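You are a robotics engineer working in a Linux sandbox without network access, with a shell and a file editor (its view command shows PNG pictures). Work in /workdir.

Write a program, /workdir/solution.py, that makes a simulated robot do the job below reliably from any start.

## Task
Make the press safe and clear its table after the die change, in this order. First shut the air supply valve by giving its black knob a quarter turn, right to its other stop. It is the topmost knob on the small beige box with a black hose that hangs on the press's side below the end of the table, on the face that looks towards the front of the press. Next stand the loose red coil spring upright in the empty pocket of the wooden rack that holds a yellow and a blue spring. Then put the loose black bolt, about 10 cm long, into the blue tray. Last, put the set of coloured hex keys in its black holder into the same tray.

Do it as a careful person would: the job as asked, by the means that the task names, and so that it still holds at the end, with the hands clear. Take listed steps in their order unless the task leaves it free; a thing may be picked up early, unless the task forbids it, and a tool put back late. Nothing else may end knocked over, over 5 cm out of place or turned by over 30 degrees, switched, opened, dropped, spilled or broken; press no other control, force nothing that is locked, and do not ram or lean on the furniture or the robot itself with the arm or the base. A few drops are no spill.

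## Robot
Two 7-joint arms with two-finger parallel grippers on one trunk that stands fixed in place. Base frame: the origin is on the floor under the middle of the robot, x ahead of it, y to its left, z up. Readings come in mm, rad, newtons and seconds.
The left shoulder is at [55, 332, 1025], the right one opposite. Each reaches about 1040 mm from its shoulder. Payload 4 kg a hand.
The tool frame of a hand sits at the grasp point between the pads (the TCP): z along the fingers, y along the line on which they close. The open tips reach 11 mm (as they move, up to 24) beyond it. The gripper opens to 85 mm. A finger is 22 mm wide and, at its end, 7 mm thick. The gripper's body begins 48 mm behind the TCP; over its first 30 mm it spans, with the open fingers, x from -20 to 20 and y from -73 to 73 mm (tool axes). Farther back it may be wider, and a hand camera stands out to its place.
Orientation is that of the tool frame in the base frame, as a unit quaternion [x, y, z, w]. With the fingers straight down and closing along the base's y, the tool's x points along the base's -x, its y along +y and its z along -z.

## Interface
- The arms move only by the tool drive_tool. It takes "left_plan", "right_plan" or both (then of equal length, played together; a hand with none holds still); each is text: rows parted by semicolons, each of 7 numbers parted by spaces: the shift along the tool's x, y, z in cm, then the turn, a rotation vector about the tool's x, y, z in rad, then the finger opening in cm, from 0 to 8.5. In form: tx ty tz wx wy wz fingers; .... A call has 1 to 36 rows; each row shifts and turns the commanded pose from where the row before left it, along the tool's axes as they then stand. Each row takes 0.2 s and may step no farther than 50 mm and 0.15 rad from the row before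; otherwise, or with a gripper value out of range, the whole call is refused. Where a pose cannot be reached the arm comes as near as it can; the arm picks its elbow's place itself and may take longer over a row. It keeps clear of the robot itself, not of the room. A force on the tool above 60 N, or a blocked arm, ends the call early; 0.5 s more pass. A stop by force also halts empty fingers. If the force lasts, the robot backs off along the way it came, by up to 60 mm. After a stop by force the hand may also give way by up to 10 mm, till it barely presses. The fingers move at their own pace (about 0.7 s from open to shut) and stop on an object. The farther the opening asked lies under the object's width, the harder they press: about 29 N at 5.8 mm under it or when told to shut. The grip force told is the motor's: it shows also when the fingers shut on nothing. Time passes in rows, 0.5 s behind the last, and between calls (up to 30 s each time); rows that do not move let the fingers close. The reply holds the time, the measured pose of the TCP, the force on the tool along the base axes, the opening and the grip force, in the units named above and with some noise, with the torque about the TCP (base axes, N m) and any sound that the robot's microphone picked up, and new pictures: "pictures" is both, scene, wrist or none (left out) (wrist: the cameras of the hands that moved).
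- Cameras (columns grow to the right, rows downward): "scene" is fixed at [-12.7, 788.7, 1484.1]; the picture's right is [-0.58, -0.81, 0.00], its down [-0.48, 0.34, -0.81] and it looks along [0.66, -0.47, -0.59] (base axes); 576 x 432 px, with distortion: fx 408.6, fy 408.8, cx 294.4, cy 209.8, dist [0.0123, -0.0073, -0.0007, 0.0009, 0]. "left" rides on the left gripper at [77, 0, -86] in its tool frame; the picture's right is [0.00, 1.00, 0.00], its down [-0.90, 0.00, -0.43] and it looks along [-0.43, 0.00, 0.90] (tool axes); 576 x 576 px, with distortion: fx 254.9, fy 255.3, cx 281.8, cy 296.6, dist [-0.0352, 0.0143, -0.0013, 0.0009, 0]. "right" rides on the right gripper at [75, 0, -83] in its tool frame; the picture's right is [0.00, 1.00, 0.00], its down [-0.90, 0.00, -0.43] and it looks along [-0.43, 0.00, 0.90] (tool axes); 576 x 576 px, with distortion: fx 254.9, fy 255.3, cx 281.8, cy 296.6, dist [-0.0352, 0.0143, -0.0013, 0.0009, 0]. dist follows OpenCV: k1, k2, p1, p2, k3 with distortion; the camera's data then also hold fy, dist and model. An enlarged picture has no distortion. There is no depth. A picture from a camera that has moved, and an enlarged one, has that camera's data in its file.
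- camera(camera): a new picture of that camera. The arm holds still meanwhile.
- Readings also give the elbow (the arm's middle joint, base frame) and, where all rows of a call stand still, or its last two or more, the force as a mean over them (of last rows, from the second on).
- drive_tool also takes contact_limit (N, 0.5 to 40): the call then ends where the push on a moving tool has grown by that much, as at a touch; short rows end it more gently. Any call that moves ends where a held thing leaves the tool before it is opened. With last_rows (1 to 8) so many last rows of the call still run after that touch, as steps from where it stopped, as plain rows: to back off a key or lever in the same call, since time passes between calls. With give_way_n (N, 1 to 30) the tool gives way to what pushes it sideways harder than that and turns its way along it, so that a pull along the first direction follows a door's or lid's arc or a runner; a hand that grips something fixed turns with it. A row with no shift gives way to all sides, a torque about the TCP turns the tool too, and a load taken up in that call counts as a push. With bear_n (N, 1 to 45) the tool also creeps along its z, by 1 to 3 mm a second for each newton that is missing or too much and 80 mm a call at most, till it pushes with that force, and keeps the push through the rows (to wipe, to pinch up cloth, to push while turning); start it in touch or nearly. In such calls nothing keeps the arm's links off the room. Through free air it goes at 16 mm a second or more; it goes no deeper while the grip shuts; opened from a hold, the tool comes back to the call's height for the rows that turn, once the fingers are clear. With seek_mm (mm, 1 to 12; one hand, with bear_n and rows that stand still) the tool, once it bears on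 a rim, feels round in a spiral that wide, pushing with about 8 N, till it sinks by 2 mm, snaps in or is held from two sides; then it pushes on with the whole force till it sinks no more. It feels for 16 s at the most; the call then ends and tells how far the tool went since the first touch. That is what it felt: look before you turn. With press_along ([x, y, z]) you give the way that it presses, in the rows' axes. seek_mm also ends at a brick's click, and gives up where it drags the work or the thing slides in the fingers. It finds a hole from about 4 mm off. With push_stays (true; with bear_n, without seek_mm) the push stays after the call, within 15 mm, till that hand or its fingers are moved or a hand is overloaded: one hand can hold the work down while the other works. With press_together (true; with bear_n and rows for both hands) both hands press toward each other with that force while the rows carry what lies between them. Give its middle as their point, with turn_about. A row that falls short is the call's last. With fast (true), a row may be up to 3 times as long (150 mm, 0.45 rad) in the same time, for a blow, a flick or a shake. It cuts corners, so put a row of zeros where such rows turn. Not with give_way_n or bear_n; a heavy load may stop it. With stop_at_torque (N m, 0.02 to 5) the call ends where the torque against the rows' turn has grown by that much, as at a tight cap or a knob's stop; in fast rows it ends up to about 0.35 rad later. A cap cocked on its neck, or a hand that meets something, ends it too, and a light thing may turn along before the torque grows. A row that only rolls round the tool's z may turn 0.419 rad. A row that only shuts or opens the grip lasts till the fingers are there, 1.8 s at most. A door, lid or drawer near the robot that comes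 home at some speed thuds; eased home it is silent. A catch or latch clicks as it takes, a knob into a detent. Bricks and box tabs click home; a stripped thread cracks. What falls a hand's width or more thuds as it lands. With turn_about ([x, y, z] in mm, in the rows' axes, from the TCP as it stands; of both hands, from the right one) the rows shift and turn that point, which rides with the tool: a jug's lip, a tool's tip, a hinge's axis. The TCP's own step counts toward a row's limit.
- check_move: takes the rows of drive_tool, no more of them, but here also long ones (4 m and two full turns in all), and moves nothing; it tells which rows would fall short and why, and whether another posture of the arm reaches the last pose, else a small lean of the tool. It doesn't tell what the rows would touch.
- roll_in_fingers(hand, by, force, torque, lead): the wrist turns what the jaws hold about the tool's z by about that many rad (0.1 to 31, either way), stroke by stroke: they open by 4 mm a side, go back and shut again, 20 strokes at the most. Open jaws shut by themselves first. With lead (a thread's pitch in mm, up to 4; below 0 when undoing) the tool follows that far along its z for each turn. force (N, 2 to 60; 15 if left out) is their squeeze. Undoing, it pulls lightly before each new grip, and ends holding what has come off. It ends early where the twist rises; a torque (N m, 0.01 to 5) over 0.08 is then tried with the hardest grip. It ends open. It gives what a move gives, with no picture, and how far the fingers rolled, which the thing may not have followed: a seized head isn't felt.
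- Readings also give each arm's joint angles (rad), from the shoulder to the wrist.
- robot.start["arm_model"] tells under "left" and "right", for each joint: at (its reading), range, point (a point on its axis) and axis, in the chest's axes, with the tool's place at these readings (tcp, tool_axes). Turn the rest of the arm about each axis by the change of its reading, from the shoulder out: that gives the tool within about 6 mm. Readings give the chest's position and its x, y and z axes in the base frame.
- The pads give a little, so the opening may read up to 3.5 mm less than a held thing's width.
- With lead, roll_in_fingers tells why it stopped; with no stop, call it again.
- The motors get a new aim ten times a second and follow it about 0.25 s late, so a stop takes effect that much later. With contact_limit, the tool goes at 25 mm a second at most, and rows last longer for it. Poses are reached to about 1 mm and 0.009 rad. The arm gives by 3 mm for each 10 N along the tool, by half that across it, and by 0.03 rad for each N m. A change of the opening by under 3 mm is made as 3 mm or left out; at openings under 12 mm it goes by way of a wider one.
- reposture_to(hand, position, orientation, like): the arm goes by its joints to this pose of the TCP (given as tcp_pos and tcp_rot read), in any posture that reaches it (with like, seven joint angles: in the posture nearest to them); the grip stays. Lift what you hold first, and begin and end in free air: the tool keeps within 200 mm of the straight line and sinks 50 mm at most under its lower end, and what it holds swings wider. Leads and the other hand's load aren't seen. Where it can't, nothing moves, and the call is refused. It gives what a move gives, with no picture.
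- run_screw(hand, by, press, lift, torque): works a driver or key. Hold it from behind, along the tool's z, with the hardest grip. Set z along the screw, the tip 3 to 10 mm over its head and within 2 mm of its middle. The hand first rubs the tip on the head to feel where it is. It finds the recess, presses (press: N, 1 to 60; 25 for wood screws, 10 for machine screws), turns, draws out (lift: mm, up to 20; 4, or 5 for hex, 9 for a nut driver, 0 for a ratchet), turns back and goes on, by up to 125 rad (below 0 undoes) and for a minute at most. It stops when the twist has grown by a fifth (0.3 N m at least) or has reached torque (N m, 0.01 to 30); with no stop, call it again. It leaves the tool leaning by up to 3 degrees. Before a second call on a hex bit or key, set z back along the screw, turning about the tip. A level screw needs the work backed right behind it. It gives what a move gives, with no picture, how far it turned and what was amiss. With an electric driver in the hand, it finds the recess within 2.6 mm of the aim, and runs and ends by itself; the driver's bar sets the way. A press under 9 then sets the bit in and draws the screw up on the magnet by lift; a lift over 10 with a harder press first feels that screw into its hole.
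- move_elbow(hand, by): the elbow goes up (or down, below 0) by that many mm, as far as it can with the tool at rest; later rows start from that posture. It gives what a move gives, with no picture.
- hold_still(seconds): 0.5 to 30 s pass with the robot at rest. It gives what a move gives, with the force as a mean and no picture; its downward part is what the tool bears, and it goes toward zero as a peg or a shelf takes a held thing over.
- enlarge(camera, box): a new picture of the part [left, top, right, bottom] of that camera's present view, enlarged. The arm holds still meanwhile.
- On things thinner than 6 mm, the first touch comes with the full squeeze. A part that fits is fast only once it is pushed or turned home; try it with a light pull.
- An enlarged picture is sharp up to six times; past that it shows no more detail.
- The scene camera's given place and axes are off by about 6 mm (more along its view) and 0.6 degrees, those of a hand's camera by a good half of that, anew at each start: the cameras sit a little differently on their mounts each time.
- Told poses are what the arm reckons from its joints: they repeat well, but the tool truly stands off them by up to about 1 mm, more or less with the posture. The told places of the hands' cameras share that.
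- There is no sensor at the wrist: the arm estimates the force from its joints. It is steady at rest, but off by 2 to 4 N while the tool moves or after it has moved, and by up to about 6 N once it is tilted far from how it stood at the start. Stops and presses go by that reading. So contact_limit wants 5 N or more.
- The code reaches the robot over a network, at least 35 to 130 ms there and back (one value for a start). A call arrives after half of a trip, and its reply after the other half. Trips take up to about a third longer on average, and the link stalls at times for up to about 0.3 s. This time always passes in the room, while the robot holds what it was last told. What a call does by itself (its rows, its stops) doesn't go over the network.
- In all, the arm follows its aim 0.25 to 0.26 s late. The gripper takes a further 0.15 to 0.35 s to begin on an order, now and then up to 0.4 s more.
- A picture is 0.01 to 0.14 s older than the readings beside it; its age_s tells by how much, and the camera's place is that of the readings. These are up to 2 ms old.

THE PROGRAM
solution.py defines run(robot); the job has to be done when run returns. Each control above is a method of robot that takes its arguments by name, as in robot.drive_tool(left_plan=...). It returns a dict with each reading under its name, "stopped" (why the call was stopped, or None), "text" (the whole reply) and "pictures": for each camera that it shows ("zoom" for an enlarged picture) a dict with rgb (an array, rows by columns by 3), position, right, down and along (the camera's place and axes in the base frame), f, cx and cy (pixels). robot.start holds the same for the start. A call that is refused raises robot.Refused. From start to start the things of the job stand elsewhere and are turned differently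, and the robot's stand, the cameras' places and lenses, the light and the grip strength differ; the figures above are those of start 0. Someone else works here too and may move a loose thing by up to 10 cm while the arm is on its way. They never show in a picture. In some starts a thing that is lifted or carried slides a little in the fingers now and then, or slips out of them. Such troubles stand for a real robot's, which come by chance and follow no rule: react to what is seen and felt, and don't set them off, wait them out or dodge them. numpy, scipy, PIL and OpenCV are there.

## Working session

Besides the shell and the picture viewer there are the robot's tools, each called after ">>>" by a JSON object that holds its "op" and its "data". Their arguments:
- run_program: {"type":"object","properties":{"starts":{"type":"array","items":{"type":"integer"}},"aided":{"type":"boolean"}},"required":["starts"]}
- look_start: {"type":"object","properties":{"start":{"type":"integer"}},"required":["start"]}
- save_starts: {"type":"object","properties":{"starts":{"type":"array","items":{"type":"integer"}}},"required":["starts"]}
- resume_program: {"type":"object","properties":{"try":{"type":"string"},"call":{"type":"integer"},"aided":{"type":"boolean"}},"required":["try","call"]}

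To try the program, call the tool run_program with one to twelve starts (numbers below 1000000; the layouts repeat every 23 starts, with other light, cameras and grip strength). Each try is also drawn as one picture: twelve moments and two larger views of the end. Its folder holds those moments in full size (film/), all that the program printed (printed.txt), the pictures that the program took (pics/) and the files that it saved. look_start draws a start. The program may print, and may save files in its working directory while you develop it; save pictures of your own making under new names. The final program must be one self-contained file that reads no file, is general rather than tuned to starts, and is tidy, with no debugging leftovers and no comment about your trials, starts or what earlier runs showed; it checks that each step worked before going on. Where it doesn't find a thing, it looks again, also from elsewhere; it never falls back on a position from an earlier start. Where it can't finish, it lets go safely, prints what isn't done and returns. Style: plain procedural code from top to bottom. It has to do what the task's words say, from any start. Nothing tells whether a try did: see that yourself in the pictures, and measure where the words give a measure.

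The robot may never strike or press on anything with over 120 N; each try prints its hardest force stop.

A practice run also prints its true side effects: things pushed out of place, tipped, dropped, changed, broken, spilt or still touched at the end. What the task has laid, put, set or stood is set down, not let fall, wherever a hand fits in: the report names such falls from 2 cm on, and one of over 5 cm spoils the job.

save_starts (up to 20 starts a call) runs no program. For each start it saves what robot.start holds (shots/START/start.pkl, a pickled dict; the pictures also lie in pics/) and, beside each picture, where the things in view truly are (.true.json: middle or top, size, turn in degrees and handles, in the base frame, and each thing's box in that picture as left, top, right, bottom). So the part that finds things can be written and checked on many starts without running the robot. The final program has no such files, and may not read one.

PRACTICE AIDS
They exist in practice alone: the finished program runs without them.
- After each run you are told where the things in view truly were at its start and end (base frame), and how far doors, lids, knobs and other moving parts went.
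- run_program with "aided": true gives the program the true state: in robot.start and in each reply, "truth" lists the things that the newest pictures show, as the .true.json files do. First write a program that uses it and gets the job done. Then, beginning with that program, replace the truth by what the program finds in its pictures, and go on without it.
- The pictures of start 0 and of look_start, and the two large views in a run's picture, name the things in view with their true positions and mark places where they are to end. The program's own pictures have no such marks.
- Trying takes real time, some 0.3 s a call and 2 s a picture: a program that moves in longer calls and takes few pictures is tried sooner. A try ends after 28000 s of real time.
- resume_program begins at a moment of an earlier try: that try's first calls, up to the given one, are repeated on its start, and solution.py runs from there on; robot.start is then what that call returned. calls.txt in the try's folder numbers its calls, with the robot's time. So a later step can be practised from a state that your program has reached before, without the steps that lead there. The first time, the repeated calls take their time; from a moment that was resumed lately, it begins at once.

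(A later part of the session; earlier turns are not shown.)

```bash
cd /workdir/dev; ls; wc -l parts/*; cat parts/p4_steps.py
```

```text
an.py
avg.pkl
c1.py
c2.py
c3.py
c4.py
c5.py
common.py
data.py
ds.py
e1.py
e10.py
e11.py
e12.py
e13.py
e14.py
e2.py
e3.py
e4.py
e5.py
e6.py
e7.py
e8.py
e9.py
ed.py
exp1.py
f1.py
f2.py
f3.py
f4.py
f5.py
f6.py
f7.py
f8.py
f9.py
final.sh
final_v1.py
g1.py
g2.py
g3.py
g4.py
g5.py
g6.py
g7.py
h1.py
h2.py
h3.py
h4.py
keysviews.pkl
kin.py
m0.png
m1.png
m2.png
m3.png
mk.sh
mont.py
mounts.pkl
mounts4.pkl
o1.txt
o2.txt
obs.pkl
off.py
ortho.py
parts
parts_v1
parts_v2
parts_v3
parts_v4
res0.pkl
res1.pkl
s1.py
skip.py
summ.py
t.png
t1.png
t1.py
t10.py
t11.py
t2.png
t2.py
t3.py
t4.py
t5.py
t6.py
t7.py
t8.py
t9.py
t_bolt.png
t_keys.png
tile.py
truecal.pkl
tumble.py
tune.py
v1.py
v10.py
v11.py
v2.py
v3.py
v4.py
v5.py
v6.py
v7.py
v8.py
v9.py
vant.py
vs.py
x1.py
x2.py
x3.py
x4.py
x5.py
x6.py
x7.py
x8.py
x9.py
xlib.py
  100 parts/dbg.py
  278 parts/p0_head.py
  248 parts/p1_motion.py
   23 parts/p2_truth.py
  231 parts/p2a_core.py
  167 parts/p2b_find.py
  326 parts/p3_plan.py
  329 parts/p4_steps.py
 1702 total
# ---------------------------------------------------------------- looking round

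def overlook(spot, length):
    """A view of a spot on the table from as steeply above as a hand can get, or None."""
    hands = sorted(HANDS, key=lambda hand: np.linalg.norm(spot - shoulder(hand)))
    for tilt, hand in product(np.radians(np.arange(20, 61, 5)), hands):
        x, y, _ = spot - shoulder(hand)
        pose = make_pose(spot, pointing(np.arctan2(y, x), tilt)) @ shift(-77, 0, 86 - length)
        if stretch(hand, pose) < 700 and balls_gap(pose, hand_balls(85), room_solids())[0] > 50:
            joints = best_posture(hand, [pose, pose], room_solids())
            if joints is not None:
                bring(hand, joints, 85)
                return look(hand)
    return None


def apart(name, a, b):
    """How far the points of a thing lie apart in two poses, at most."""
    points = thing_balls(name)[:, :3] if name != "rack" else [(-POCKET_PITCH, 0, 0), (POCKET_PITCH, 0, 0)]
    return np.linalg.norm(apply(a, points) - apply(b, points), axis=1).max()


def renew(name, pose):
    """Keep a new pose for a thing; what lies in the tray goes along with the tray."""
    things = state.things
    for rider in riders(things) if name == "tray" else ():
        things[rider] = pose @ np.linalg.inv(things[name]) @ things[rider]
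    things[name] = pose
    if name in state.fallen:
        state.fallen[name] = middle(name, pose)
        if pose[2, 2] > 0.99:
            del state.fallen[name]


def sight(name, view):
    """A thing's pose, or None. One that turns up in a new place, cut off by the picture, is looked at once more."""
    known = state.things.get(name)
    seen = locate(name, view, known)
    if seen is None or (known is not None and apart(name, seen, known) <= MOVED):
        return seen
    _, share = agreement(view, thing_outline(name), seen, 1.5)
    better = overlook(middle(name, seen), 430) if share < 0.9 else None
    again = better and locate(name, better, seen if known is None else known)
    return seen if again is None else again


def take_stock(needed):
    """Look over the table for the loose things, and from other places for the needed ones that did not show."""
    things, missing = state.things, ["rack", "tray", "spring", "keys", "bolt"]
    spots = [(apply(state.press, (x, y, TABLE_Z)), length) for x, y, length in VANTAGES]
    spots[1:1] = [(place, 260) for name, place in state.fallen.items() if name in needed]
    for spot, length in spots:
        view = overlook(spot, length)
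        for name in list(missing) if view else ():
            seen = sight(name, view)
            if name in riders(things) and (seen is None or not in_tray(name, {**things, name: seen})):
                seen = things[name]
            if seen is not None:
                missing.remove(name)
                if name not in things or apart(name, seen, things[name]) > MOVED:
                    renew(name, seen)
        if not set(missing) & set(needed):
            return
    raise Trouble("could not find the " + " and the ".join(name for name in missing if name in needed))


def survey():
    """Calibrate the hands' cameras and find the press, looking farther to the sides if need be."""
    for hand in HANDS:
        park(hand)
        set_fingers(hand, 85)
    views = calibrate("left") + calibrate("right")
    state.press = find_press(views)
    if state.press is None:
        state.press = find_press([glance(view, (0.2, pan, 0)) for view, pan in zip(views, (0.3, -0.3, 0.3, -0.3))])
    if state.press is None:
        raise Trouble("could not find the press's table")


# ---------------------------------------------------------------- handling

def close_in(plan):
    """Bring the hand near to a thing, looking at it on the way. False if it is not where the plan has it."""
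    name, hand, things = plan.name, plan.hand, state.things
    planned = things[name]
    bring(hand, plan.joints, plan.open)
    for back in (HOVER, NEAR):
        drive(hand, [backed(things[name] @ plan.before, back)], step=25)
        seen = locate(name, look(hand), things[name])
        if seen is None:
            state.tried.append(planned @ plan.before)
        else:
            renew(name, seen)
        if seen is None or apart(name, seen, planned) > MOVED:
            drive(hand, [backed(planned @ plan.before, HOVER)], step=25)
            return False
    return True


def holds(plan):
    """Whether the thing is between the fingers; where these do not press, they are shut again first."""
    if state.reading[plan.hand + "_gripper_force"] < 8:
        set_fingers(plan.hand, 0)
    return abs(opening(plan.hand) - plan.shut) < min(12, plan.shut - 1)


def grasp(plan):
    """Go the last bit and shut the fingers. False if something was in the way or they hold nothing."""
    if drive(plan.hand, [state.things[plan.name] @ plan.before], step=10, contact_limit=10):
        return False
    set_fingers(plan.hand, 0)
    return holds(plan)


def lower(hand, place):
    """Let the tool down on a place until it meets something. Gives how far above the place it stopped."""
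    if not drive(hand, [shift(z=10) @ place], step=10, contact_limit=8):
        drive(hand, [shift(z=-10) @ place], step=2, contact_limit=6)
    return tool_pose(hand)[2, 3] - place[2, 3]


def set_down(plan, anchor):
    """Lower the held thing on its goal, which goes with the anchor. False, with the hand up, where it won't go."""
    name, hand, things, goal = plan.name, plan.hand, state.things, plan.goal
    if anchor:
        view = behind(look(hand), thing_solids(name, tool_pose(hand) @ np.linalg.inv(plan.after)))
        planned, seen = things[anchor], locate(anchor, view, things[anchor])
        if seen is not None:
            renew(anchor, seen)
        if seen is None or apart(anchor, seen, planned) > MOVED:
            return False
        goal = seen @ np.linalg.inv(planned) @ goal
    for x, y in NUDGES if anchor == "rack" else NUDGES[:1]:
        place = make_pose(state.press[:3, :3] @ (x, y, 0)) @ goal @ plan.after
        drive(hand, [at_height(place, tool_pose(hand)[2, 3])], step=10)
        if lower(hand, place) < (20 if anchor == "rack" else 30) or not holds(plan):
            things[name] = goal
            return True
        drive(hand, [shift(z=8) @ tool_pose(hand)])
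    state.tried.append(goal @ plan.after)
    drive(hand, [at_height(tool_pose(hand), plan.height)], step=20)
    return False


def carry(plan):
    """Lift the held thing, take it over to its goal and set it down; failing that, set it down where it was."""
    hand, pick, origin = plan.hand, tool_pose(plan.hand), state.things[plan.name]
    after = {**state.things, plan.name: plan.goal}
    anchor = "rack" if plan.name == "spring" and in_pocket(after) else "tray" if plan.name in riders(after) else None
    stop = (drive(hand, [at_height(pick, plan.height)], step=20)
            or drive(hand, [at_height(plan.goal @ plan.after, plan.height)], step=30))
    if holds(plan) and (stop or not set_down(plan, anchor)) and holds(plan):
        drive(hand, [at_height(pick, plan.height)], step=30)
        if holds(plan):
            lower(hand, pick)
    if not holds(plan):
        state.things[plan.name] = make_pose((tool_pose(hand) - pick)[:3, 3] * (1, 1, 0)) @ origin


def slide(plan):
    """Draw the held tray over the table, tipped back a little so that its front does not catch in the slots."""
    hand = plan.hand
    start = tool_pose(hand) @ np.linalg.inv(plan.after)
    ahead = unit((plan.goal - start)[:3, 3] * (1, 1, 0))
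    tip = twist(0.04 * np.cross(ahead, (0, 0, 1)))
    rears = [make_pose(pose[:3, 3] - ahead * (np.abs(ahead @ pose[:3, :2]) @ (TRAY_SIZE[:2] / 2 - 12)))
             for pose in (start, plan.goal)]
    tipped = [rear @ tip @ np.linalg.inv(rear) @ pose @ plan.after for rear, pose in zip(rears, (start, plan.goal))]
    drive(hand, tipped[:1], swing=0.02)
    drive(hand, tipped[1:], step=8, contact_limit=9)
    back = tool_pose(hand) @ np.linalg.inv(plan.after)
    renew("tray", make_pose((*back[:2, 3], TABLE_Z), turn("z", heading(back))))
    drive(hand, [state.things["tray"] @ plan.after], swing=0.02)


def drag(plan):
    """Put the fingertips on top of a thing and draw it along."""
    hand, start = plan.hand, state.things[plan.name] @ plan.before
    state.tried.append(start)
    set_fingers(hand, plan.shut)
    if not drive(hand, [shift(z=14) @ start], step=10, contact_limit=10) and abs(lower(hand, start)) < 8:
        goal = at_height(plan.goal @ plan.before, tool_pose(hand)[2, 3])
        drive(hand, [goal], step=4, swing=0.04, bear_n=10, press_along=(-start[2, :3]).tolist())
        state.things[plan.name] = plan.goal


def perform(plan):
    """Carry out a plan, leave the hand clear and see where the thing has got to."""
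    name, hand, things = plan.name, plan.hand, state.things
    if name == "tray" and state.tray_home is None:
        state.tray_home = things[name]
    if plan.after is None:
        drag(plan)
    elif grasp(plan):
        (slide if name == "tray" else carry)(plan)
    else:
        state.tried.append(things[name] @ plan.before)
    if plan.after is not None and state.width[hand] == 0 and opening(hand) > 1:
        set_fingers(hand, opening(hand) + RELEASE)
    drive(hand, [backed(tool_pose(hand), 90)], step=25)
    set_fingers(hand, 85)
    if name != "tray":
        state.fallen[name] = middle(name, things[name])
    seen = locate(name, look(hand), things[name])
    if seen is not None:
        renew(name, seen)
    elif name != "tray":
        del things[name]


def work(needed, done, choose):
    """Make the chosen moves, looking over the table between them, until the step is seen to be done."""
    take_stock(needed)
    state.tried = []
    for attempt in range(ATTEMPTS):
        if done(state.things):
            return
        state.tolerated = EASY + attempt / 2
        plan = choose(state.things)
        if not plan:
            raise Trouble("no hand can reach it")
        before = state.things[plan.name]
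        if close_in(plan):
            perform(plan)
        elif state.things[plan.name] is not before:
            continue
        if not (all(name in state.things for name in needed) and done(state.things)):
            take_stock(needed)
    if not done(state.things):
        raise Trouble("too many attempts failed")


# ---------------------------------------------------------------- the job

def turn_knob(hand, grip):
    """Roll the gripped knob until its stop is felt."""
    for _ in range(4):
        rolled = -heading(np.linalg.inv(grip) @ tool_pose(hand))
        stop = drive(hand, [grip @ spin("z", -min(max(rolled + 0.2, 1.75), 2.0))], swing=0.05, stop_at_torque=0.5)
        rolled = -heading(np.linalg.inv(grip) @ tool_pose(hand))
        if stop and rolled > KNOB_OPEN - KNOB_SHUT:
            return


def shut_valve():
    """Turn the knob to its other stop, and see from its pointer that it stands there."""
    survey()
    take_stock(())
    knob = state.press @ shift(z=KNOB_Z)
    hand, lean, joints = plan_valve(knob)
    bring(hand, joints, 35)
    start, turned = tool_pose(hand), False
    for back in (HOVER, NEAR, 80, NEAR, 100, NEAR, 70, NEAR):
        drive(hand, [knob_grip(knob, KNOB_OPEN, lean) @ shift(z=-back)], 35, step=25)
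        seen = find_knob(look(hand), knob)
        if seen is None:
            continue
        knob, angle = seen
        if turned and abs(angle - KNOB_SHUT) < np.radians(5):
            drive(hand, [start], step=25)
            return
        grip = knob_grip(knob, angle, lean)
        if back == NEAR and not drive(hand, [grip @ shift(z=-25), grip], step=10, contact_limit=10):
            if set_fingers(hand, 11) > 12:
                turn_knob(hand, knob_grip(knob, KNOB_OPEN, lean))
                turned = True
            set_fingers(hand, 35)
        if back == NEAR:
            drive(hand, [tool_pose(hand) @ shift(z=-NEAR)], step=25)
    drive(hand, [start], step=25)
    raise Trouble("the knob was not seen at its other stop")


def rack_spring():
    work(("rack", "spring"), in_pocket, plan_spring)


def put_in_tray(name):
    work(("tray", name), partial(in_tray, name), partial(plan_into_tray, name))


def tray_is_back(things):
    return apart("tray", things["tray"], state.tray_home) < 30


def put_tray_back():
    if state.tray_home is not None:
        work(("tray",), tray_is_back, plan_tray_back)


def let_go():
    """Set down what a hand may still hold, where it is, and open the fingers."""
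    for hand in HANDS:
        if state.width[hand] == 0 and opening(hand) > 1:
            drive(hand, [at_height(tool_pose(hand), TABLE_Z + 15)], step=10, contact_limit=8)
        if state.width[hand] < opening(hand) - 1:
            set_fingers(hand, opening(hand) + RELEASE)
            drive(hand, [tool_pose(hand) @ shift(z=-90)], step=25)


def clear_hands():
    for hand in HANDS:
        park(hand)


def try_step(what, step):
    """Do a step. Where it cannot be done, say so, let go and give False."""
    try:
        step()
    except (Trouble, state.robot.Refused) as trouble:
        print(f"Not done: {what} ({trouble}).")
        let_go()
        return False
    return True


def run(robot):
    begin(robot)
    going = True
    for what, step in (("shutting the air valve", shut_valve),
                       ("standing the red spring in the rack", rack_spring),
                       ("putting the bolt into the tray", partial(put_in_tray, "bolt")),
                       ("putting the hex keys into the tray", partial(put_in_tray, "keys"))):
        if going:
            going = try_step(what, step)
        else:
            print(f"Not done: {what} (it has to wait for the step before).")
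    try_step("sliding the tray back to its place", put_tray_back)
    try_step("taking the hands away", clear_hands)
```

```bash
cd /workdir/dev; cat parts/p0_head.py parts/p1_motion.py; cat mk.sh final.sh; cat exp1.py
```

```text
"""Shut the press's air valve, rack the red spring, and put the bolt and the hex keys into the tray.

The hands' cameras find the press and the loose things by fitting their outlines to the pictures. Each step then plans
a move from what is seen, makes it, and looks again, until it is seen to be done. A thing that no hand can take into
the tray in one go is first set down or drawn nearer, or the tray is drawn nearer and slid back at the end.

Lengths are in mm. A pose is a 4 x 4 matrix in the robot's base frame. The press frame has its origin on the floor
under the valve's knob, x along the table away from its end, and y towards the front of the press.
"""
from functools import partial
from itertools import combinations, product
from types import SimpleNamespace

import cv2
import numpy as np
from scipy import ndimage, optimize
from scipy.spatial.transform import Rotation

# The robot: its links, how far from the shoulder the wrist may go, and the joint angles at which an idle arm waits.
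HANDS = ("left", "right")
UPPER_ARM, FOREARM, WRIST_TO_TCP, STRETCH = 420.7, 314.4, 309.5, 729.0
LOOKOUT = np.array([0, -0.35, 0, 1.69, 0, 1.02, 0])
# The face of the fingers' knuckles in the tool frame, and where on it the open fingers have their holes.
KNUCKLE_PLATE, KNUCKLE_HOLES = (19.5, 0, -60), ((24.04, -3.9), (29.67, 2.7))
# The robot's beam, column and mast, as boxes (x0, x1, y0, y1, z0, z1) in the base frame.
TRUNK = ((-220, 165, -465, 465, 660, 740), (-90, 90, -90, 90, 0, 660), (-170, -30, -70, 70, 740, 1700))

# The press, in the press frame: its table with the slots across it, the valve's knob, and boxes to keep clear of.
TABLE_Z, SLOTS, SLOT_WIDTH = 900.0, (225.4, 416.3, 600.0), 26.0
RACK_SPOT = (196.6, -310.0, TABLE_Z)
KNOB_Z, KNOB_RADIUS, BLADE_FRONT = 533.0, 21.0, 32.0
KNOB_OPEN, KNOB_SHUT = np.pi / 4, -np.pi / 4
FURNITURE = {
    "table": (24.5, 2500, -642, 198.7, 750, 900),
    "bed": (62, 2500, -640, 132, 0, 750),
    "studs": (100, 2500, -640, 200, 660, 750),
    "bracket": (-30, 20, 115, 165, 770, 850),
    "valve box": (-45, 62, -110, 0, 330, 590),
    "transformer": (-430, -60, -680, -130, 0, 710),
    "column": (50, 280, -950, -640, 0, 2500),
    "gusset": (90, 240, -660, -410, 1410, 1610),
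    "crown": (90, 2500, -1000, -40, 1605, 3000),
    "slide": (155, 2500, -640, -55, 1475, 1610),
    "switch panel": (-220, 95, -1000, -620, 1190, 1900),
    "clamp": (495, 700, -280, -220, 900, 975),
    "die": (650, 2500, -640, -85, 900, 2500),
    "step block": (401, 459, -114, -66, 900, 935),
    "slot nut": (518, 566, -552, -498, 900, 935),
    "control desk": (130, 600, 800, 960, 0, 730),
    "pedestal": (-750, -380, 380, 850, 0, 390),
    "conveyor": (-3000, -300, -2000, -1000, 0, 900),
}

# The sizes of the things on the table.
RACK_SIZE, POCKET_PITCH, POCKET_FLOOR = np.array([200.0, 82.0, 45.0]), 58.0, 11.5
SPRING_RADIUS, SPRING_LENGTH = 19.5, 90.0
BOLT_RADIUS, BOLT_LENGTH, HEAD_WIDTH, HEAD_HEIGHT = 8.0, 100.0, 42.0, 18.0
KEYS_SIZE = np.array([105.0, 36.0, 28.0])
TRAY_SIZE, TRAY_FLOOR = np.array([160.0, 220.0, 75.0]), 4.0
HEIGHTS = {"spring": SPRING_LENGTH, "bolt": BOLT_LENGTH, "keys": KEYS_SIZE[2],
           "tray": TRAY_SIZE[2], "rack": RACK_SIZE[2]}
# Ways of resting: tipped about which axis by how many degrees, the height of the middle, how often the thing looks
# the same in a whole turn, and how much that way is favoured. The odd ways are those of a thing that has fallen.
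USUAL_RESTS = {"spring": [("y", 0, 45, 360, 0), ("y", 90, 18, 2, 0), ("y", 90, 12, 2, 0.03)],
               "bolt": [("y", 0, 50, 4, 0)], "keys": [("y", 0, 14, 1, 0)],
               "rack": [("y", 0, 22.5, 1, 0)], "tray": [("y", 0, 37.5, 2, 0)]}
ODD_RESTS = {"spring": [("y", 25, 48, 1, -0.1), ("y", 48, 43, 1, -0.1), ("y", 70, 32, 1, -0.1)],
             "bolt": [("y", 99, 15.5, 1, 0), ("y", 90, 8, 1, 0.03), ("y", 65, 17, 1, 0.05)],
             "keys": [("x", 180, 14, 2, 0), ("x", 90, 18, 2, 0), ("x", 146, 9, 1, 0.03)]}

# Seeing: the layers into which a picture is split, and the contrast at which an edge counts half.
LAYERS, FAINT = ("light", "either", "steel", "red", "blue", "warm", "yellow", "rough"), 0.2
# The pitch of the search for a thing, and the lever by which its turn is reckoned.
SEARCH_STEPS = {"spring": (12, 40), "bolt": (8, 35), "keys": (7, 32), "rack": (18, 70), "tray": (24, 100)}
# The merit from which a match counts, and that from which no better one is sought.
EVIDENCE, CERTAIN = {"spring": 0.3, "bolt": 0.43, "keys": 0.42, "rack": 0.33, "tray": 0.32, "toppled": 0.3}, 0.58
# How far a thing must be off to count as moved, and how far it is likely to get when it falls.
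MOVED, SCATTER = 10.0, 130.0
# Spots on the table (x, y in the press frame) to look at one after the other, and from how far.
VANTAGES = ((270, -80, 430), (180, -300, 380), (220, 80, 380), (400, -100, 340), (150, -120, 330), (300, -450, 430))

# Handling: how far back from a grip the hand stops to look, how much it opens to let go, and its opening in a drag.
HOVER, NEAR, RELEASE, SPREAD = 130.0, 50.0, 16.0, 64.0
# The cost up to which a move counts as easy, and the most moves for one step.
EASY, ATTEMPTS = 7.5, 16
# Sideways steps with which the spring is offered to its pocket.
NUDGES = ((0, 0), (3, 3), (-3, -3), (3, -3), (-3, 3), (6, 0), (-6, 0), (0, 6), (0, -6))

state = SimpleNamespace()


class Trouble(Exception):
    """A step could not be done."""


# ---------------------------------------------------------------- geometry

def make_pose(position=(0, 0, 0), rotation=np.eye(3)):
    position, rotation = np.asarray(position, float), np.asarray(rotation, float)
    pose = np.zeros(np.broadcast_shapes(position.shape[:-1], rotation.shape[:-2]) + (4, 4))
    pose[..., :3, :3], pose[..., :3, 3], pose[..., 3, 3] = rotation, position, 1
    return pose


def twist(vectors):
    """The poses that turn by rotation vectors."""
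    vectors = np.asarray(vectors, float)
    return make_pose(rotation=Rotation.from_rotvec(vectors.reshape(-1, 3)).as_matrix().reshape(vectors.shape + (3,)))


def spin(axis, angle):
    """The poses that turn by angles (rad) about the axis x, y or z."""
    return twist(np.multiply.outer(angle, np.eye(3)["xyz".index(axis)]))


def turn(axis, angle):
    return spin(axis, angle)[..., :3, :3]


def shift(x=0.0, y=0.0, z=0.0):
    return make_pose(np.stack(np.broadcast_arrays(x, y, z), -1))


def at_height(pose, height):
    return shift(z=height - pose[2, 3]) @ pose


def apply(pose, points):
    return np.asarray(points, float) @ np.swapaxes(pose[..., :3, :3], -1, -2) + (
        pose[..., None, :3, 3] if pose.ndim > 2 else pose[:3, 3])


def grid(*axes):
    return [values.ravel() for values in np.meshgrid(*axes, indexing="ij")]


def unit(vector):
    return vector / np.linalg.norm(vector, axis=-1, keepdims=True)


def heading(pose):
    return np.arctan2(pose[..., 1, 0], pose[..., 0, 0])


def wrap(angle, period=2 * np.pi):
    return (angle + period / 2) % period - period / 2


def pointing(azimuth, tilt, roll=0.0):
    """The tool's axes with the fingers tilted from straight down towards an azimuth; unrolled, the camera is on top."""
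    return turn("z", azimuth) @ turn("y", np.pi - np.asarray(tilt)) @ turn("z", np.pi + np.asarray(roll))


def between(poses, step, swing):
    """Poses along the straight way through the given ones, the first left out."""
    way = []
    for a, b in zip(poses[:-1], poses[1:]):
        move, rotation = b[:3, 3] - a[:3, 3], Rotation.from_matrix(a[:3, :3].T @ b[:3, :3]).as_rotvec()
        count = max(1, int(np.ceil(max(np.linalg.norm(move) / step, np.linalg.norm(rotation) / swing))))
        share = np.arange(1, count + 1)[:, None] / count
        way.append(make_pose(a[:3, 3] + share * move, a[:3, :3]) @ twist(share * rotation))
    return np.concatenate(way)


# ---------------------------------------------------------------- shapes and clearance

def box(frame, limits, rounding=0.0):
    """A solid: its pose, its half sizes and the radius of its upright edges."""
    low, high = np.array(limits, float).reshape(3, 2).T
    return frame @ make_pose((low + high) / 2), (high - low) / 2, rounding


def post(frame, radius, z0, z1):
    return box(frame, (-radius, radius, -radius, radius, z0, z1), radius)


def furniture(name):
    return box(state.press, FURNITURE[name])


def thing_solids(name, pose):
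    """The solids of a loose thing, whose frame lies at the middle of its underside."""
    if name == "spring":
        return [post(pose, SPRING_RADIUS, 0, SPRING_LENGTH)]
    if name == "bolt":
        h = HEAD_WIDTH / 2
        return [post(pose, BOLT_RADIUS, 0, BOLT_LENGTH), box(pose, (-h, h, -h, h, 0, HEAD_HEIGHT))]
    if name == "keys":
        x, y, z = KEYS_SIZE
        return [box(pose, (-x / 2, x / 2, -y / 2, y / 2, 0, z))]
    if name == "rack":
        x, y, z = RACK_SIZE / (2, 2, 1)
        springs = [pose @ shift(k * POCKET_PITCH, 0, POCKET_FLOOR) for k in (0, 1)]
        return [box(pose, (-x, x, -y, y, 0, z))] + [post(at, SPRING_RADIUS + 2, 0, SPRING_LENGTH) for at in springs]
    x, y, z = TRAY_SIZE / (2, 2, 1)
    return [box(pose, limits) for limits in (
        (-x, -x + 9, -y, y, 0, z), (x - 9, x, -y, y, 0, z), (-x, x, -y, -y + 9, 0, z), (-x, x, y - 9, y, 0, z),
        (-x, x, -y, y, 0, TRAY_FLOOR))]


def room_solids(without=(), things=None):
    """Everything that a hand has to keep clear of, apart from the named things."""
    solids = [box(np.eye(4), limits) for limits in TRUNK]
    if state.press is not None:
        solids += [furniture(name) for name in FURNITURE if name not in without]
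    for name, pose in (state.things if things is None else things).items():
        if name not in without:
            solids += thing_solids(name, pose)
    return solids


def distance(points, solid):
    pose, half, rounding = solid
    x, y, z = np.moveaxis(np.abs((points - pose[:3, 3]) @ pose[:3, :3]) - half, -1, 0)
    x, y = x + rounding, y + rounding
    side = np.hypot(np.maximum(x, 0), np.maximum(y, 0)) + np.minimum(np.maximum(x, y), 0) - rounding
    return np.hypot(np.maximum(side, 0), np.maximum(z, 0)) + np.minimum(np.maximum(side, z), 0)


def clearance(centres, radii, solids, enough=80.0):
    """The least gap between each set of balls and the solids."""
    gaps = np.full(centres.shape[:-2], enough)
    middle = centres.mean(-2)
    extent = (np.linalg.norm(centres - middle[..., None, :], axis=-1) + radii).max(-1)
    for solid in solids:
        near = distance(middle, solid) - extent < gaps
        gaps[near] = np.minimum(gaps[near], (distance(centres[near], solid) - radii).min(-1))
    return gaps


def finger_tip(width):
    """How far the tips reach beyond the TCP at an opening."""
    return np.sqrt(57.15 ** 2 - (width / 2 - 5.1) ** 2) - 32.2


def hand_balls(width):
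    """Balls (x, y, z, radius) in the tool frame that fill the gripper with its camera."""
    inner, tip = width / 2, finger_tip(width)
    knuckle = np.array([np.interp(width, (0, 40, 85), (56, 62, 65)), np.interp(width, (0, 40, 85), (-68, -80, -92))])
    finger = [(x, inner + 3.5, tip - 3.5, 3.5) for x in (-8, 0, 8)]
    finger += [(x, inner + 6.5, tip - z, 6.5) for x in (-5, 5) for z in (13, 23, 33)]
    finger += [(x, inner + 8, tip - 45, 7) for x in (-13, 13)]
    finger += [(x, y, z, 8) for x in (-6, 6) for y, z in np.linspace((inner + 25, tip - 47), knuckle, 5)]
    finger += [(x, y, z, 7) for x in (-13, 13) for y, z in np.linspace((inner + 8, tip - 45), (13, -76), 4)[1:]]
    finger += [(0, 14, -68, 20), (0, 24, -84, 20)]
    balls = finger + [(x, -y, z, r) for x, y, z, r in finger]
    balls += [(x, y, -112, 14) for x, y in 25 * turn("z", np.arange(10) * np.pi / 5)[:, :2, 0]]
    balls += [(0, 0, z, 41) for z in (-135, -160, -190, -220)]
    balls += [(81, 0, -100, 22), (55, 0, -116, 9), (-44, 0, -97, 17), (-44, 0, -112, 17)]
    balls += [(x, y, -153, 15) for x in (45, 64) for y in (-34, -12, 12, 34)]
    return np.array(balls)


def thing_balls(name):
    """Balls that fill a loose thing, in its own frame."""
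    if name == "spring":
        return np.array([(0, 0, z, SPRING_RADIUS) for z in np.linspace(15, SPRING_LENGTH - 15, 5)]
                        + [(x, y, z, 5) for x, y in 14.5 * turn("z", np.arange(8) * np.pi / 4)[:, :2, 0]
                           for z in (5, SPRING_LENGTH - 5)])
    if name == "bolt":
        return np.array([(0, 0, z, BOLT_RADIUS) for z in np.linspace(20, BOLT_LENGTH - 9, 6)]
                        + [(x, y, 9, 9) for x, y in product((-14, 0, 14), repeat=2)])
    if name == "tray":
        x, y = TRAY_SIZE[:2] / 2 - 10
        rim = [(a, b) for a in np.linspace(-x, x, 9) for b in np.linspace(-y, y, 12) if abs(a) == x or abs(b) == y]
        return np.array([(a, b, z, r) for a, b in rim for z, r in ((25, 5), (65, 10))])
    return np.array([(x, y, z, 8) for x in np.linspace(-46, 46, 8) for y in (-11, 11) for z in (8, 20)])


def middle(name, pose):
    return pose[..., :3, 3] + pose[..., :3, 2] * HEIGHTS[name] / 2


def balls_gap(poses, balls, solids, enough=80.0):
    poses = np.reshape(poses, (-1, 4, 4))
    return clearance(apply(poses, balls[:, :3]), balls[:, 3], solids, enough)


# ---------------------------------------------------------------- the arms' kinematics

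def forward(hand, joints):
    """The tool poses, and the joints' points and axes, for rows of joint angles."""
    model = state.robot.start["arm_model"][hand]
    joints = np.atleast_2d(joints)
    frame = np.broadcast_to(state.chest, (len(joints), 4, 4))
    points, axes = [], []
    for point, axis, change in zip(np.array(model["point"]), unit(np.array(model["axis"])), (joints - model["at"]).T):
        points.append(frame[:, :3, :3] @ point + frame[:, :3, 3])
        axes.append(frame[:, :3, :3] @ axis)
        rotation = Rotation.from_rotvec(change[:, None] * axis).as_matrix()
        frame = frame @ make_pose(point - rotation @ point, rotation)
    tool = make_pose(model["tcp"], Rotation.from_matrix(np.transpose(model["tool_axes"])).as_matrix())
    return frame @ tool, np.stack(points, 1), np.stack(axes, 1)


def joint_range(hand):
    return np.array(state.robot.start["arm_model"][hand]["range"]).T


def shoulder(hand):
    points = state.robot.start["arm_model"][hand]["point"]
    return apply(state.chest, [points[0][0], points[0][1], points[1][2]])


def stretch(hand, poses):
    """How far the wrist is from the shoulder."""
    return np.linalg.norm(poses[..., :3, 3] - WRIST_TO_TCP * poses[..., :3, 2] - shoulder(hand), axis=-1)


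def converge(hand, joints, pose):
    """Move rows of joint angles to a pose by the least change. Gives the angles and what is left of the error."""
    low, high = joint_range(hand)
    for _ in range(12):
        tool, points, axes = forward(hand, joints)
        angle = Rotation.from_matrix(pose[:3, :3] @ np.swapaxes(tool[:, :3, :3], 1, 2)).as_rotvec()
        error = np.hstack([pose[:3, 3] - tool[:, :3, 3], 300 * angle])
        if np.abs(error).max() < 0.3:
            break
        slope = np.concatenate([np.cross(axes, tool[:, None, :3, 3] - points), 300 * axes], 2)
        damped = np.swapaxes(slope, 1, 2) @ slope + 50 * np.eye(6)
        change = (slope @ np.linalg.solve(damped, error[..., None]))[..., 0]
        joints = np.clip(joints + change / np.maximum(1, np.abs(change).max(1, keepdims=True) / 0.3), low, high)
    return joints, np.linalg.norm(error, axis=1)


def postures(hand, pose):
    """Joint angles that reach a pose, for several swings of the elbow and both bends of the wrist."""
    reach = pose[:3, 3] - WRIST_TO_TCP * pose[:3, 2] - shoulder(hand)
    length, side = np.linalg.norm(reach), 1 if hand == "left" else -1
    if not 260 < length < UPPER_ARM + FOREARM - 2:
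        return np.zeros((0, 7))
    along = reach / length
    across = unit(np.cross(along, (0, 0, 1)))
    bend = np.arccos((UPPER_ARM ** 2 + length ** 2 - FOREARM ** 2) / (2 * UPPER_ARM * length))
    found = []
    for swing in (0, -0.35, 0.35, -0.7, 0.7):
        outward = np.cos(swing) * np.cross(across, along) + np.sin(swing) * across
        upper = np.cos(bend) * along + np.sin(bend) * outward
        fore = unit(reach - UPPER_ARM * upper)
        hinge = unit(np.cross(upper, fore))
        a = np.column_stack([np.cross(hinge, upper), hinge, upper])
        b = np.column_stack([np.cross(hinge, fore), hinge, fore]).T @ pose[:3, :3] * (-1, -1, 1)
        for lean, flip in product((1, -1), repeat=2):
            angles = [[np.arctan2(s * m[1, 2], s * m[0, 2]), s * np.arccos(np.clip(m[2, 2], -1, 1)),
                       np.arctan2(s * m[2, 1], -s * m[2, 0])] for m, s in ((a, lean), (b, flip))]
            found.append(np.r_[angles[0], np.arccos(upper @ fore), angles[1]] * (-side, 1, side, 1, side, 1, side))
    low, high = joint_range(hand)
    found = np.array([q for q in found if np.all((q > low) & (q < high)) and abs(q[0]) < 2.2]).reshape(-1, 7)
    if not len(found):
        return found
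    found, error = converge(hand, found, pose)
    return found[error < 1]


def follow(hand, joints, poses):
    """The joint angles on the straight way through the poses for each first posture, and the worst miss of each."""
    tracks, misses = [np.atleast_2d(joints)], 0
    for pose in between(poses, 40, 0.15):
        joints, error = converge(hand, tracks[-1], pose)
        tracks.append(joints)
        misses = np.maximum(misses, error)
    return np.stack(tracks, 1), misses


def arm_balls(points):
    """The centres and radii of balls that fill the links, given the joints' points."""
    upper = np.linspace(points[:, 1], points[:, 3], 7, axis=1)[:, 2:]
    fore = np.linspace(points[:, 3], points[:, 5], 6, axis=1)[:, 1:]
    wrist = (0.7 * points[:, 5] + 0.3 * points[:, 6])[:, None]
    return np.concatenate([upper, fore, wrist], 1), np.array([55, 55, 55, 58, 66, 58, 50, 50, 50, 56, 48.0])


def other_hand(hand):
    return HANDS[1 - HANDS.index(hand)]


def other_arm(hand):
    """The solids of the other arm as it stands."""
    other = other_hand(hand)
    tool, points, _ = forward(other, joints_of(other))
    centres, radii = arm_balls(points)
    solids = [post(make_pose(centre), radius, -radius, radius) for centre, radius in zip(centres[0], radii)]
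    return solids + [box(tool[0], (-60, 100, -76, 76, -260, 25)), post(make_pose(shoulder(other)), 65, -290, 65)]


def arm_gap(hand, joints, solids, balls=None):
    """The least gap to the solids for rows of joint angles: of the links, and of balls that ride with the tool."""
    tool, points, _ = forward(hand, joints)
    gaps = clearance(*arm_balls(points), solids)
    return gaps if balls is None else np.minimum(gaps, balls_gap(tool, balls, solids))


def best_posture(hand, poses, solids, joints=None):
    """A posture for the first pose from which the arm can follow them all with its links clear, or None."""
    joints = postures(hand, poses[0]) if joints is None else np.atleast_2d(joints)
    if not len(joints):
        return None
    tracks, misses = follow(hand, joints, poses)
    low, high = joint_range(hand)
    spare = np.minimum(tracks - low, high - tracks).min((1, 2))
    gaps = arm_gap(hand, tracks.reshape(-1, 7), solids).reshape(len(joints), -1).min(1)
    cost = (0.3 * np.linalg.norm(joints - joints_of(hand), axis=1) + np.abs(np.diff(tracks, axis=1)).max(2).sum(1)
            + 0.5 * np.abs(joints[:, 2]) - 6 * np.minimum(spare, 0.3) - gaps / 25)
    cost[(misses > 2) | (gaps < 12) | (spare < 0.03)] = np.inf
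    return joints[np.argmin(cost)] if np.isfinite(cost.min()) else None


def route(hand, goal, solids, balls):
    """Joint angles that lead from the present posture to the goal, bent round the solids, or None."""
    start, (low, high) = joints_of(hand), joint_range(hand)
    wanted = min(45, arm_gap(hand, [start, goal], solids, balls).min() - 3)
    best, shares = np.linspace(start, goal, 4), np.linspace(0, 1, 9)[1:, None]
    for spread in (0, 0.2, 0.5, 0.4, 0.3, 0.2, 0.6, 0.4, 0.3, 0.2, 0.1, 0.8, 0.5, 0.3, 0.2, 0.1):
        trials = np.repeat(best[None], 40 if spread else 1, 0)
        bends = state.random.normal(size=(len(trials) - 1, 1, 7))
        bends = bends + 0.6 * state.random.normal(size=(len(trials) - 1, 2, 7))
        trials[1:, 1:3] = np.clip(trials[1:, 1:3] + spread * bends, low + 0.05, high - 0.05)
        steps = np.diff(trials, axis=1)
        samples = trials[:, :-1, None] + shares * steps[:, :, None]
        gaps = arm_gap(hand, samples.reshape(-1, 7), solids, balls).reshape(len(trials), -1)
        lack = np.maximum(wanted - gaps, 0)
        choice = np.argmin(lack.sum(1) + 10 * np.linalg.norm(steps, axis=2).sum(1))
        best = trials[choice]
        if not lack[choice].any():
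            break
    if lack[choice].max() > wanted / 2 and lack[choice].max() > 2:
        return None
    return best if spread else best[[0, -1]]


# ---------------------------------------------------------------- moving

def call(control, **arguments):
    """Use a control of the robot and keep its readings."""
    reply = getattr(state.robot, control)(**arguments)
    state.reading.update({key: value for key, value in reply.items() if key.startswith(HANDS)})
    return reply


def tool_pose(hand):
    return make_pose(state.reading[hand + "_tcp_pos"], Rotation.from_quat(state.reading[hand + "_tcp_rot"]).as_matrix())


def joints_of(hand):
    return np.array(state.reading[hand + "_joint angles"], float)


def opening(hand):
    return state.reading[hand + "_width"]


def drive(hand, poses, width=None, step=40.0, swing=0.12, **options):
    """Move the tool straight through the poses, by so much a row. Gives the reason for an early stop, or None."""
    if width is not None:
        state.width[hand] = float(np.clip(width, 0, 85))
    way = np.concatenate([[tool_pose(hand)], between([tool_pose(hand), *poses], step, swing)])
    moves = np.linalg.inv(way[:-1]) @ way[1:]
    rows = np.column_stack([moves[:, :3, 3] / 10, Rotation.from_matrix(moves[:, :3, :3]).as_rotvec(),
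                            np.full(len(moves), state.width[hand] / 10)])
    for first in range(0, len(rows), 36):
        plan = "; ".join(" ".join(f"{value:.4f}" for value in row) for row in rows[first:first + 36])
        reply = call("drive_tool", **{hand + "_plan": plan}, **options)
        if reply["stopped"]:
            return reply["stopped"]
    return None


def set_fingers(hand, width):
    """Open or shut the fingers where the hand stands. Gives the opening that they come to."""
    drive(hand, [tool_pose(hand)], width)
    return opening(hand)


def travel(hand, goal, balls=None):
    """Take the arm through free air to a posture."""
    balls = hand_balls(opening(hand)) if balls is None else balls
    for _ in range(4):
        way = route(hand, goal, room_solids() + other_arm(hand), balls)
        if way is None:
            continue
        hops = [q for a, b in zip(way[:-1], way[1:])
                for q in np.linspace(a, b, 2 + int(np.abs((b - a) * (1.5, 1.5, 1, 1, 1, 1, 0.5)).max() / 0.9))[1:]]
        try:
            for joints, pose in zip(hops, forward(hand, hops)[0]):
                if call("reposture_to", hand=hand, position=pose[:3, 3].tolist(), like=joints.tolist(),
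                        orientation=Rotation.from_matrix(pose[:3, :3]).as_quat().tolist())["stopped"]:
                    raise Trouble(f"the {hand} arm was stopped on its way")
            return
        except state.robot.Refused:
            continue
    raise Trouble(f"the {hand} arm found no clear way")


def park(hand):
    if np.abs(joints_of(hand) - LOOKOUT).max() > 0.1:
        travel(hand, LOOKOUT)


def bring(hand, joints, width):
    """Park the other hand, set this one's fingers and take it to a posture."""
    park(other_hand(hand))
    state.busy = hand
    if abs(opening(hand) - width) > 2:
        set_fingers(hand, width)
    travel(hand, joints)


def begin(robot):
    """Set up what the program keeps track of."""
    start = robot.start
    state.robot, state.random = robot, np.random.default_rng(0)
    state.reading = {key: value for key, value in start.items() if key.startswith(HANDS)}
    state.chest = make_pose(start["chest position"], np.transpose(start["chest axes"]))
    state.width = {hand: min(opening(hand), 85.0) for hand in HANDS}
    state.mount = {hand: np.eye(4) for hand in HANDS}
    state.busy = None         # the hand that is at work
    state.press = None        # the press frame
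    state.things = {}         # the poses of the things on the table
    state.fallen = {}         # where things were let go or lost, till they are seen upright again
    state.tray_home = None    # the tray's pose before it was drawn nearer
    state.tried = []          # tool poses that are better not used again in this step
    state.tolerated = EASY    # the cost up to which a move is made without an easier way being sought




#!/bin/bash
# mk.sh [extra]
cd /workdir/dev; cat parts/p0_head.py parts/p1_motion.py parts/p2a_core.py parts/p2b_find.py parts/p3_plan.py parts/p4_steps.py parts/dbg.py $1 > ../solution.py; python -m py_compile ../solution.py
#!/bin/bash
cd /workdir/dev; cat parts/p0_head.py parts/p1_motion.py parts/p2a_core.py parts/p2b_find.py parts/p3_plan.py parts/p4_steps.py > ../solution.py; python -m py_compile ../solution.py

def run(robot):
    begin(robot); h='right'; state.width[h]=0
    p0=tool_pose(h)
    rear=make_pose((1120,49,900))
    def rep(lab):
        p=tool_pose(h); rr=call('camera',camera='scene')
        t=[t for t in rr['truth'] if t['name']=='parts tray'][0]; b=[t for t in rr['truth'] if 'slot bolt' in t['name']]
        print(lab,(p-p0)[:3,3],np.degrees(Rotation.from_matrix(p[:3,:3]@p0[:3,:3].T).as_rotvec()),state.reading[h+'_wrist_force'],state.reading[h+'_ft_torque'],opening(h),t['centre'],t['yaw'],t.get('tilt'),t['foot_top_z'],b and b[0]['centre'])
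    rep('0')
    for a in (0.04,0.08,0.12):
        T=rear@twist((0,a,0))@np.linalg.inv(rear)@p0
        drive(h,[T],swing=0.02); rep(f'tip {a} want {(T-p0)[2,3]:.1f}')
    for z in (10,20,30):
        drive(h,[shift(-10,0,z)@T],swing=0.02,step=5); rep(f'lift {z}')
```

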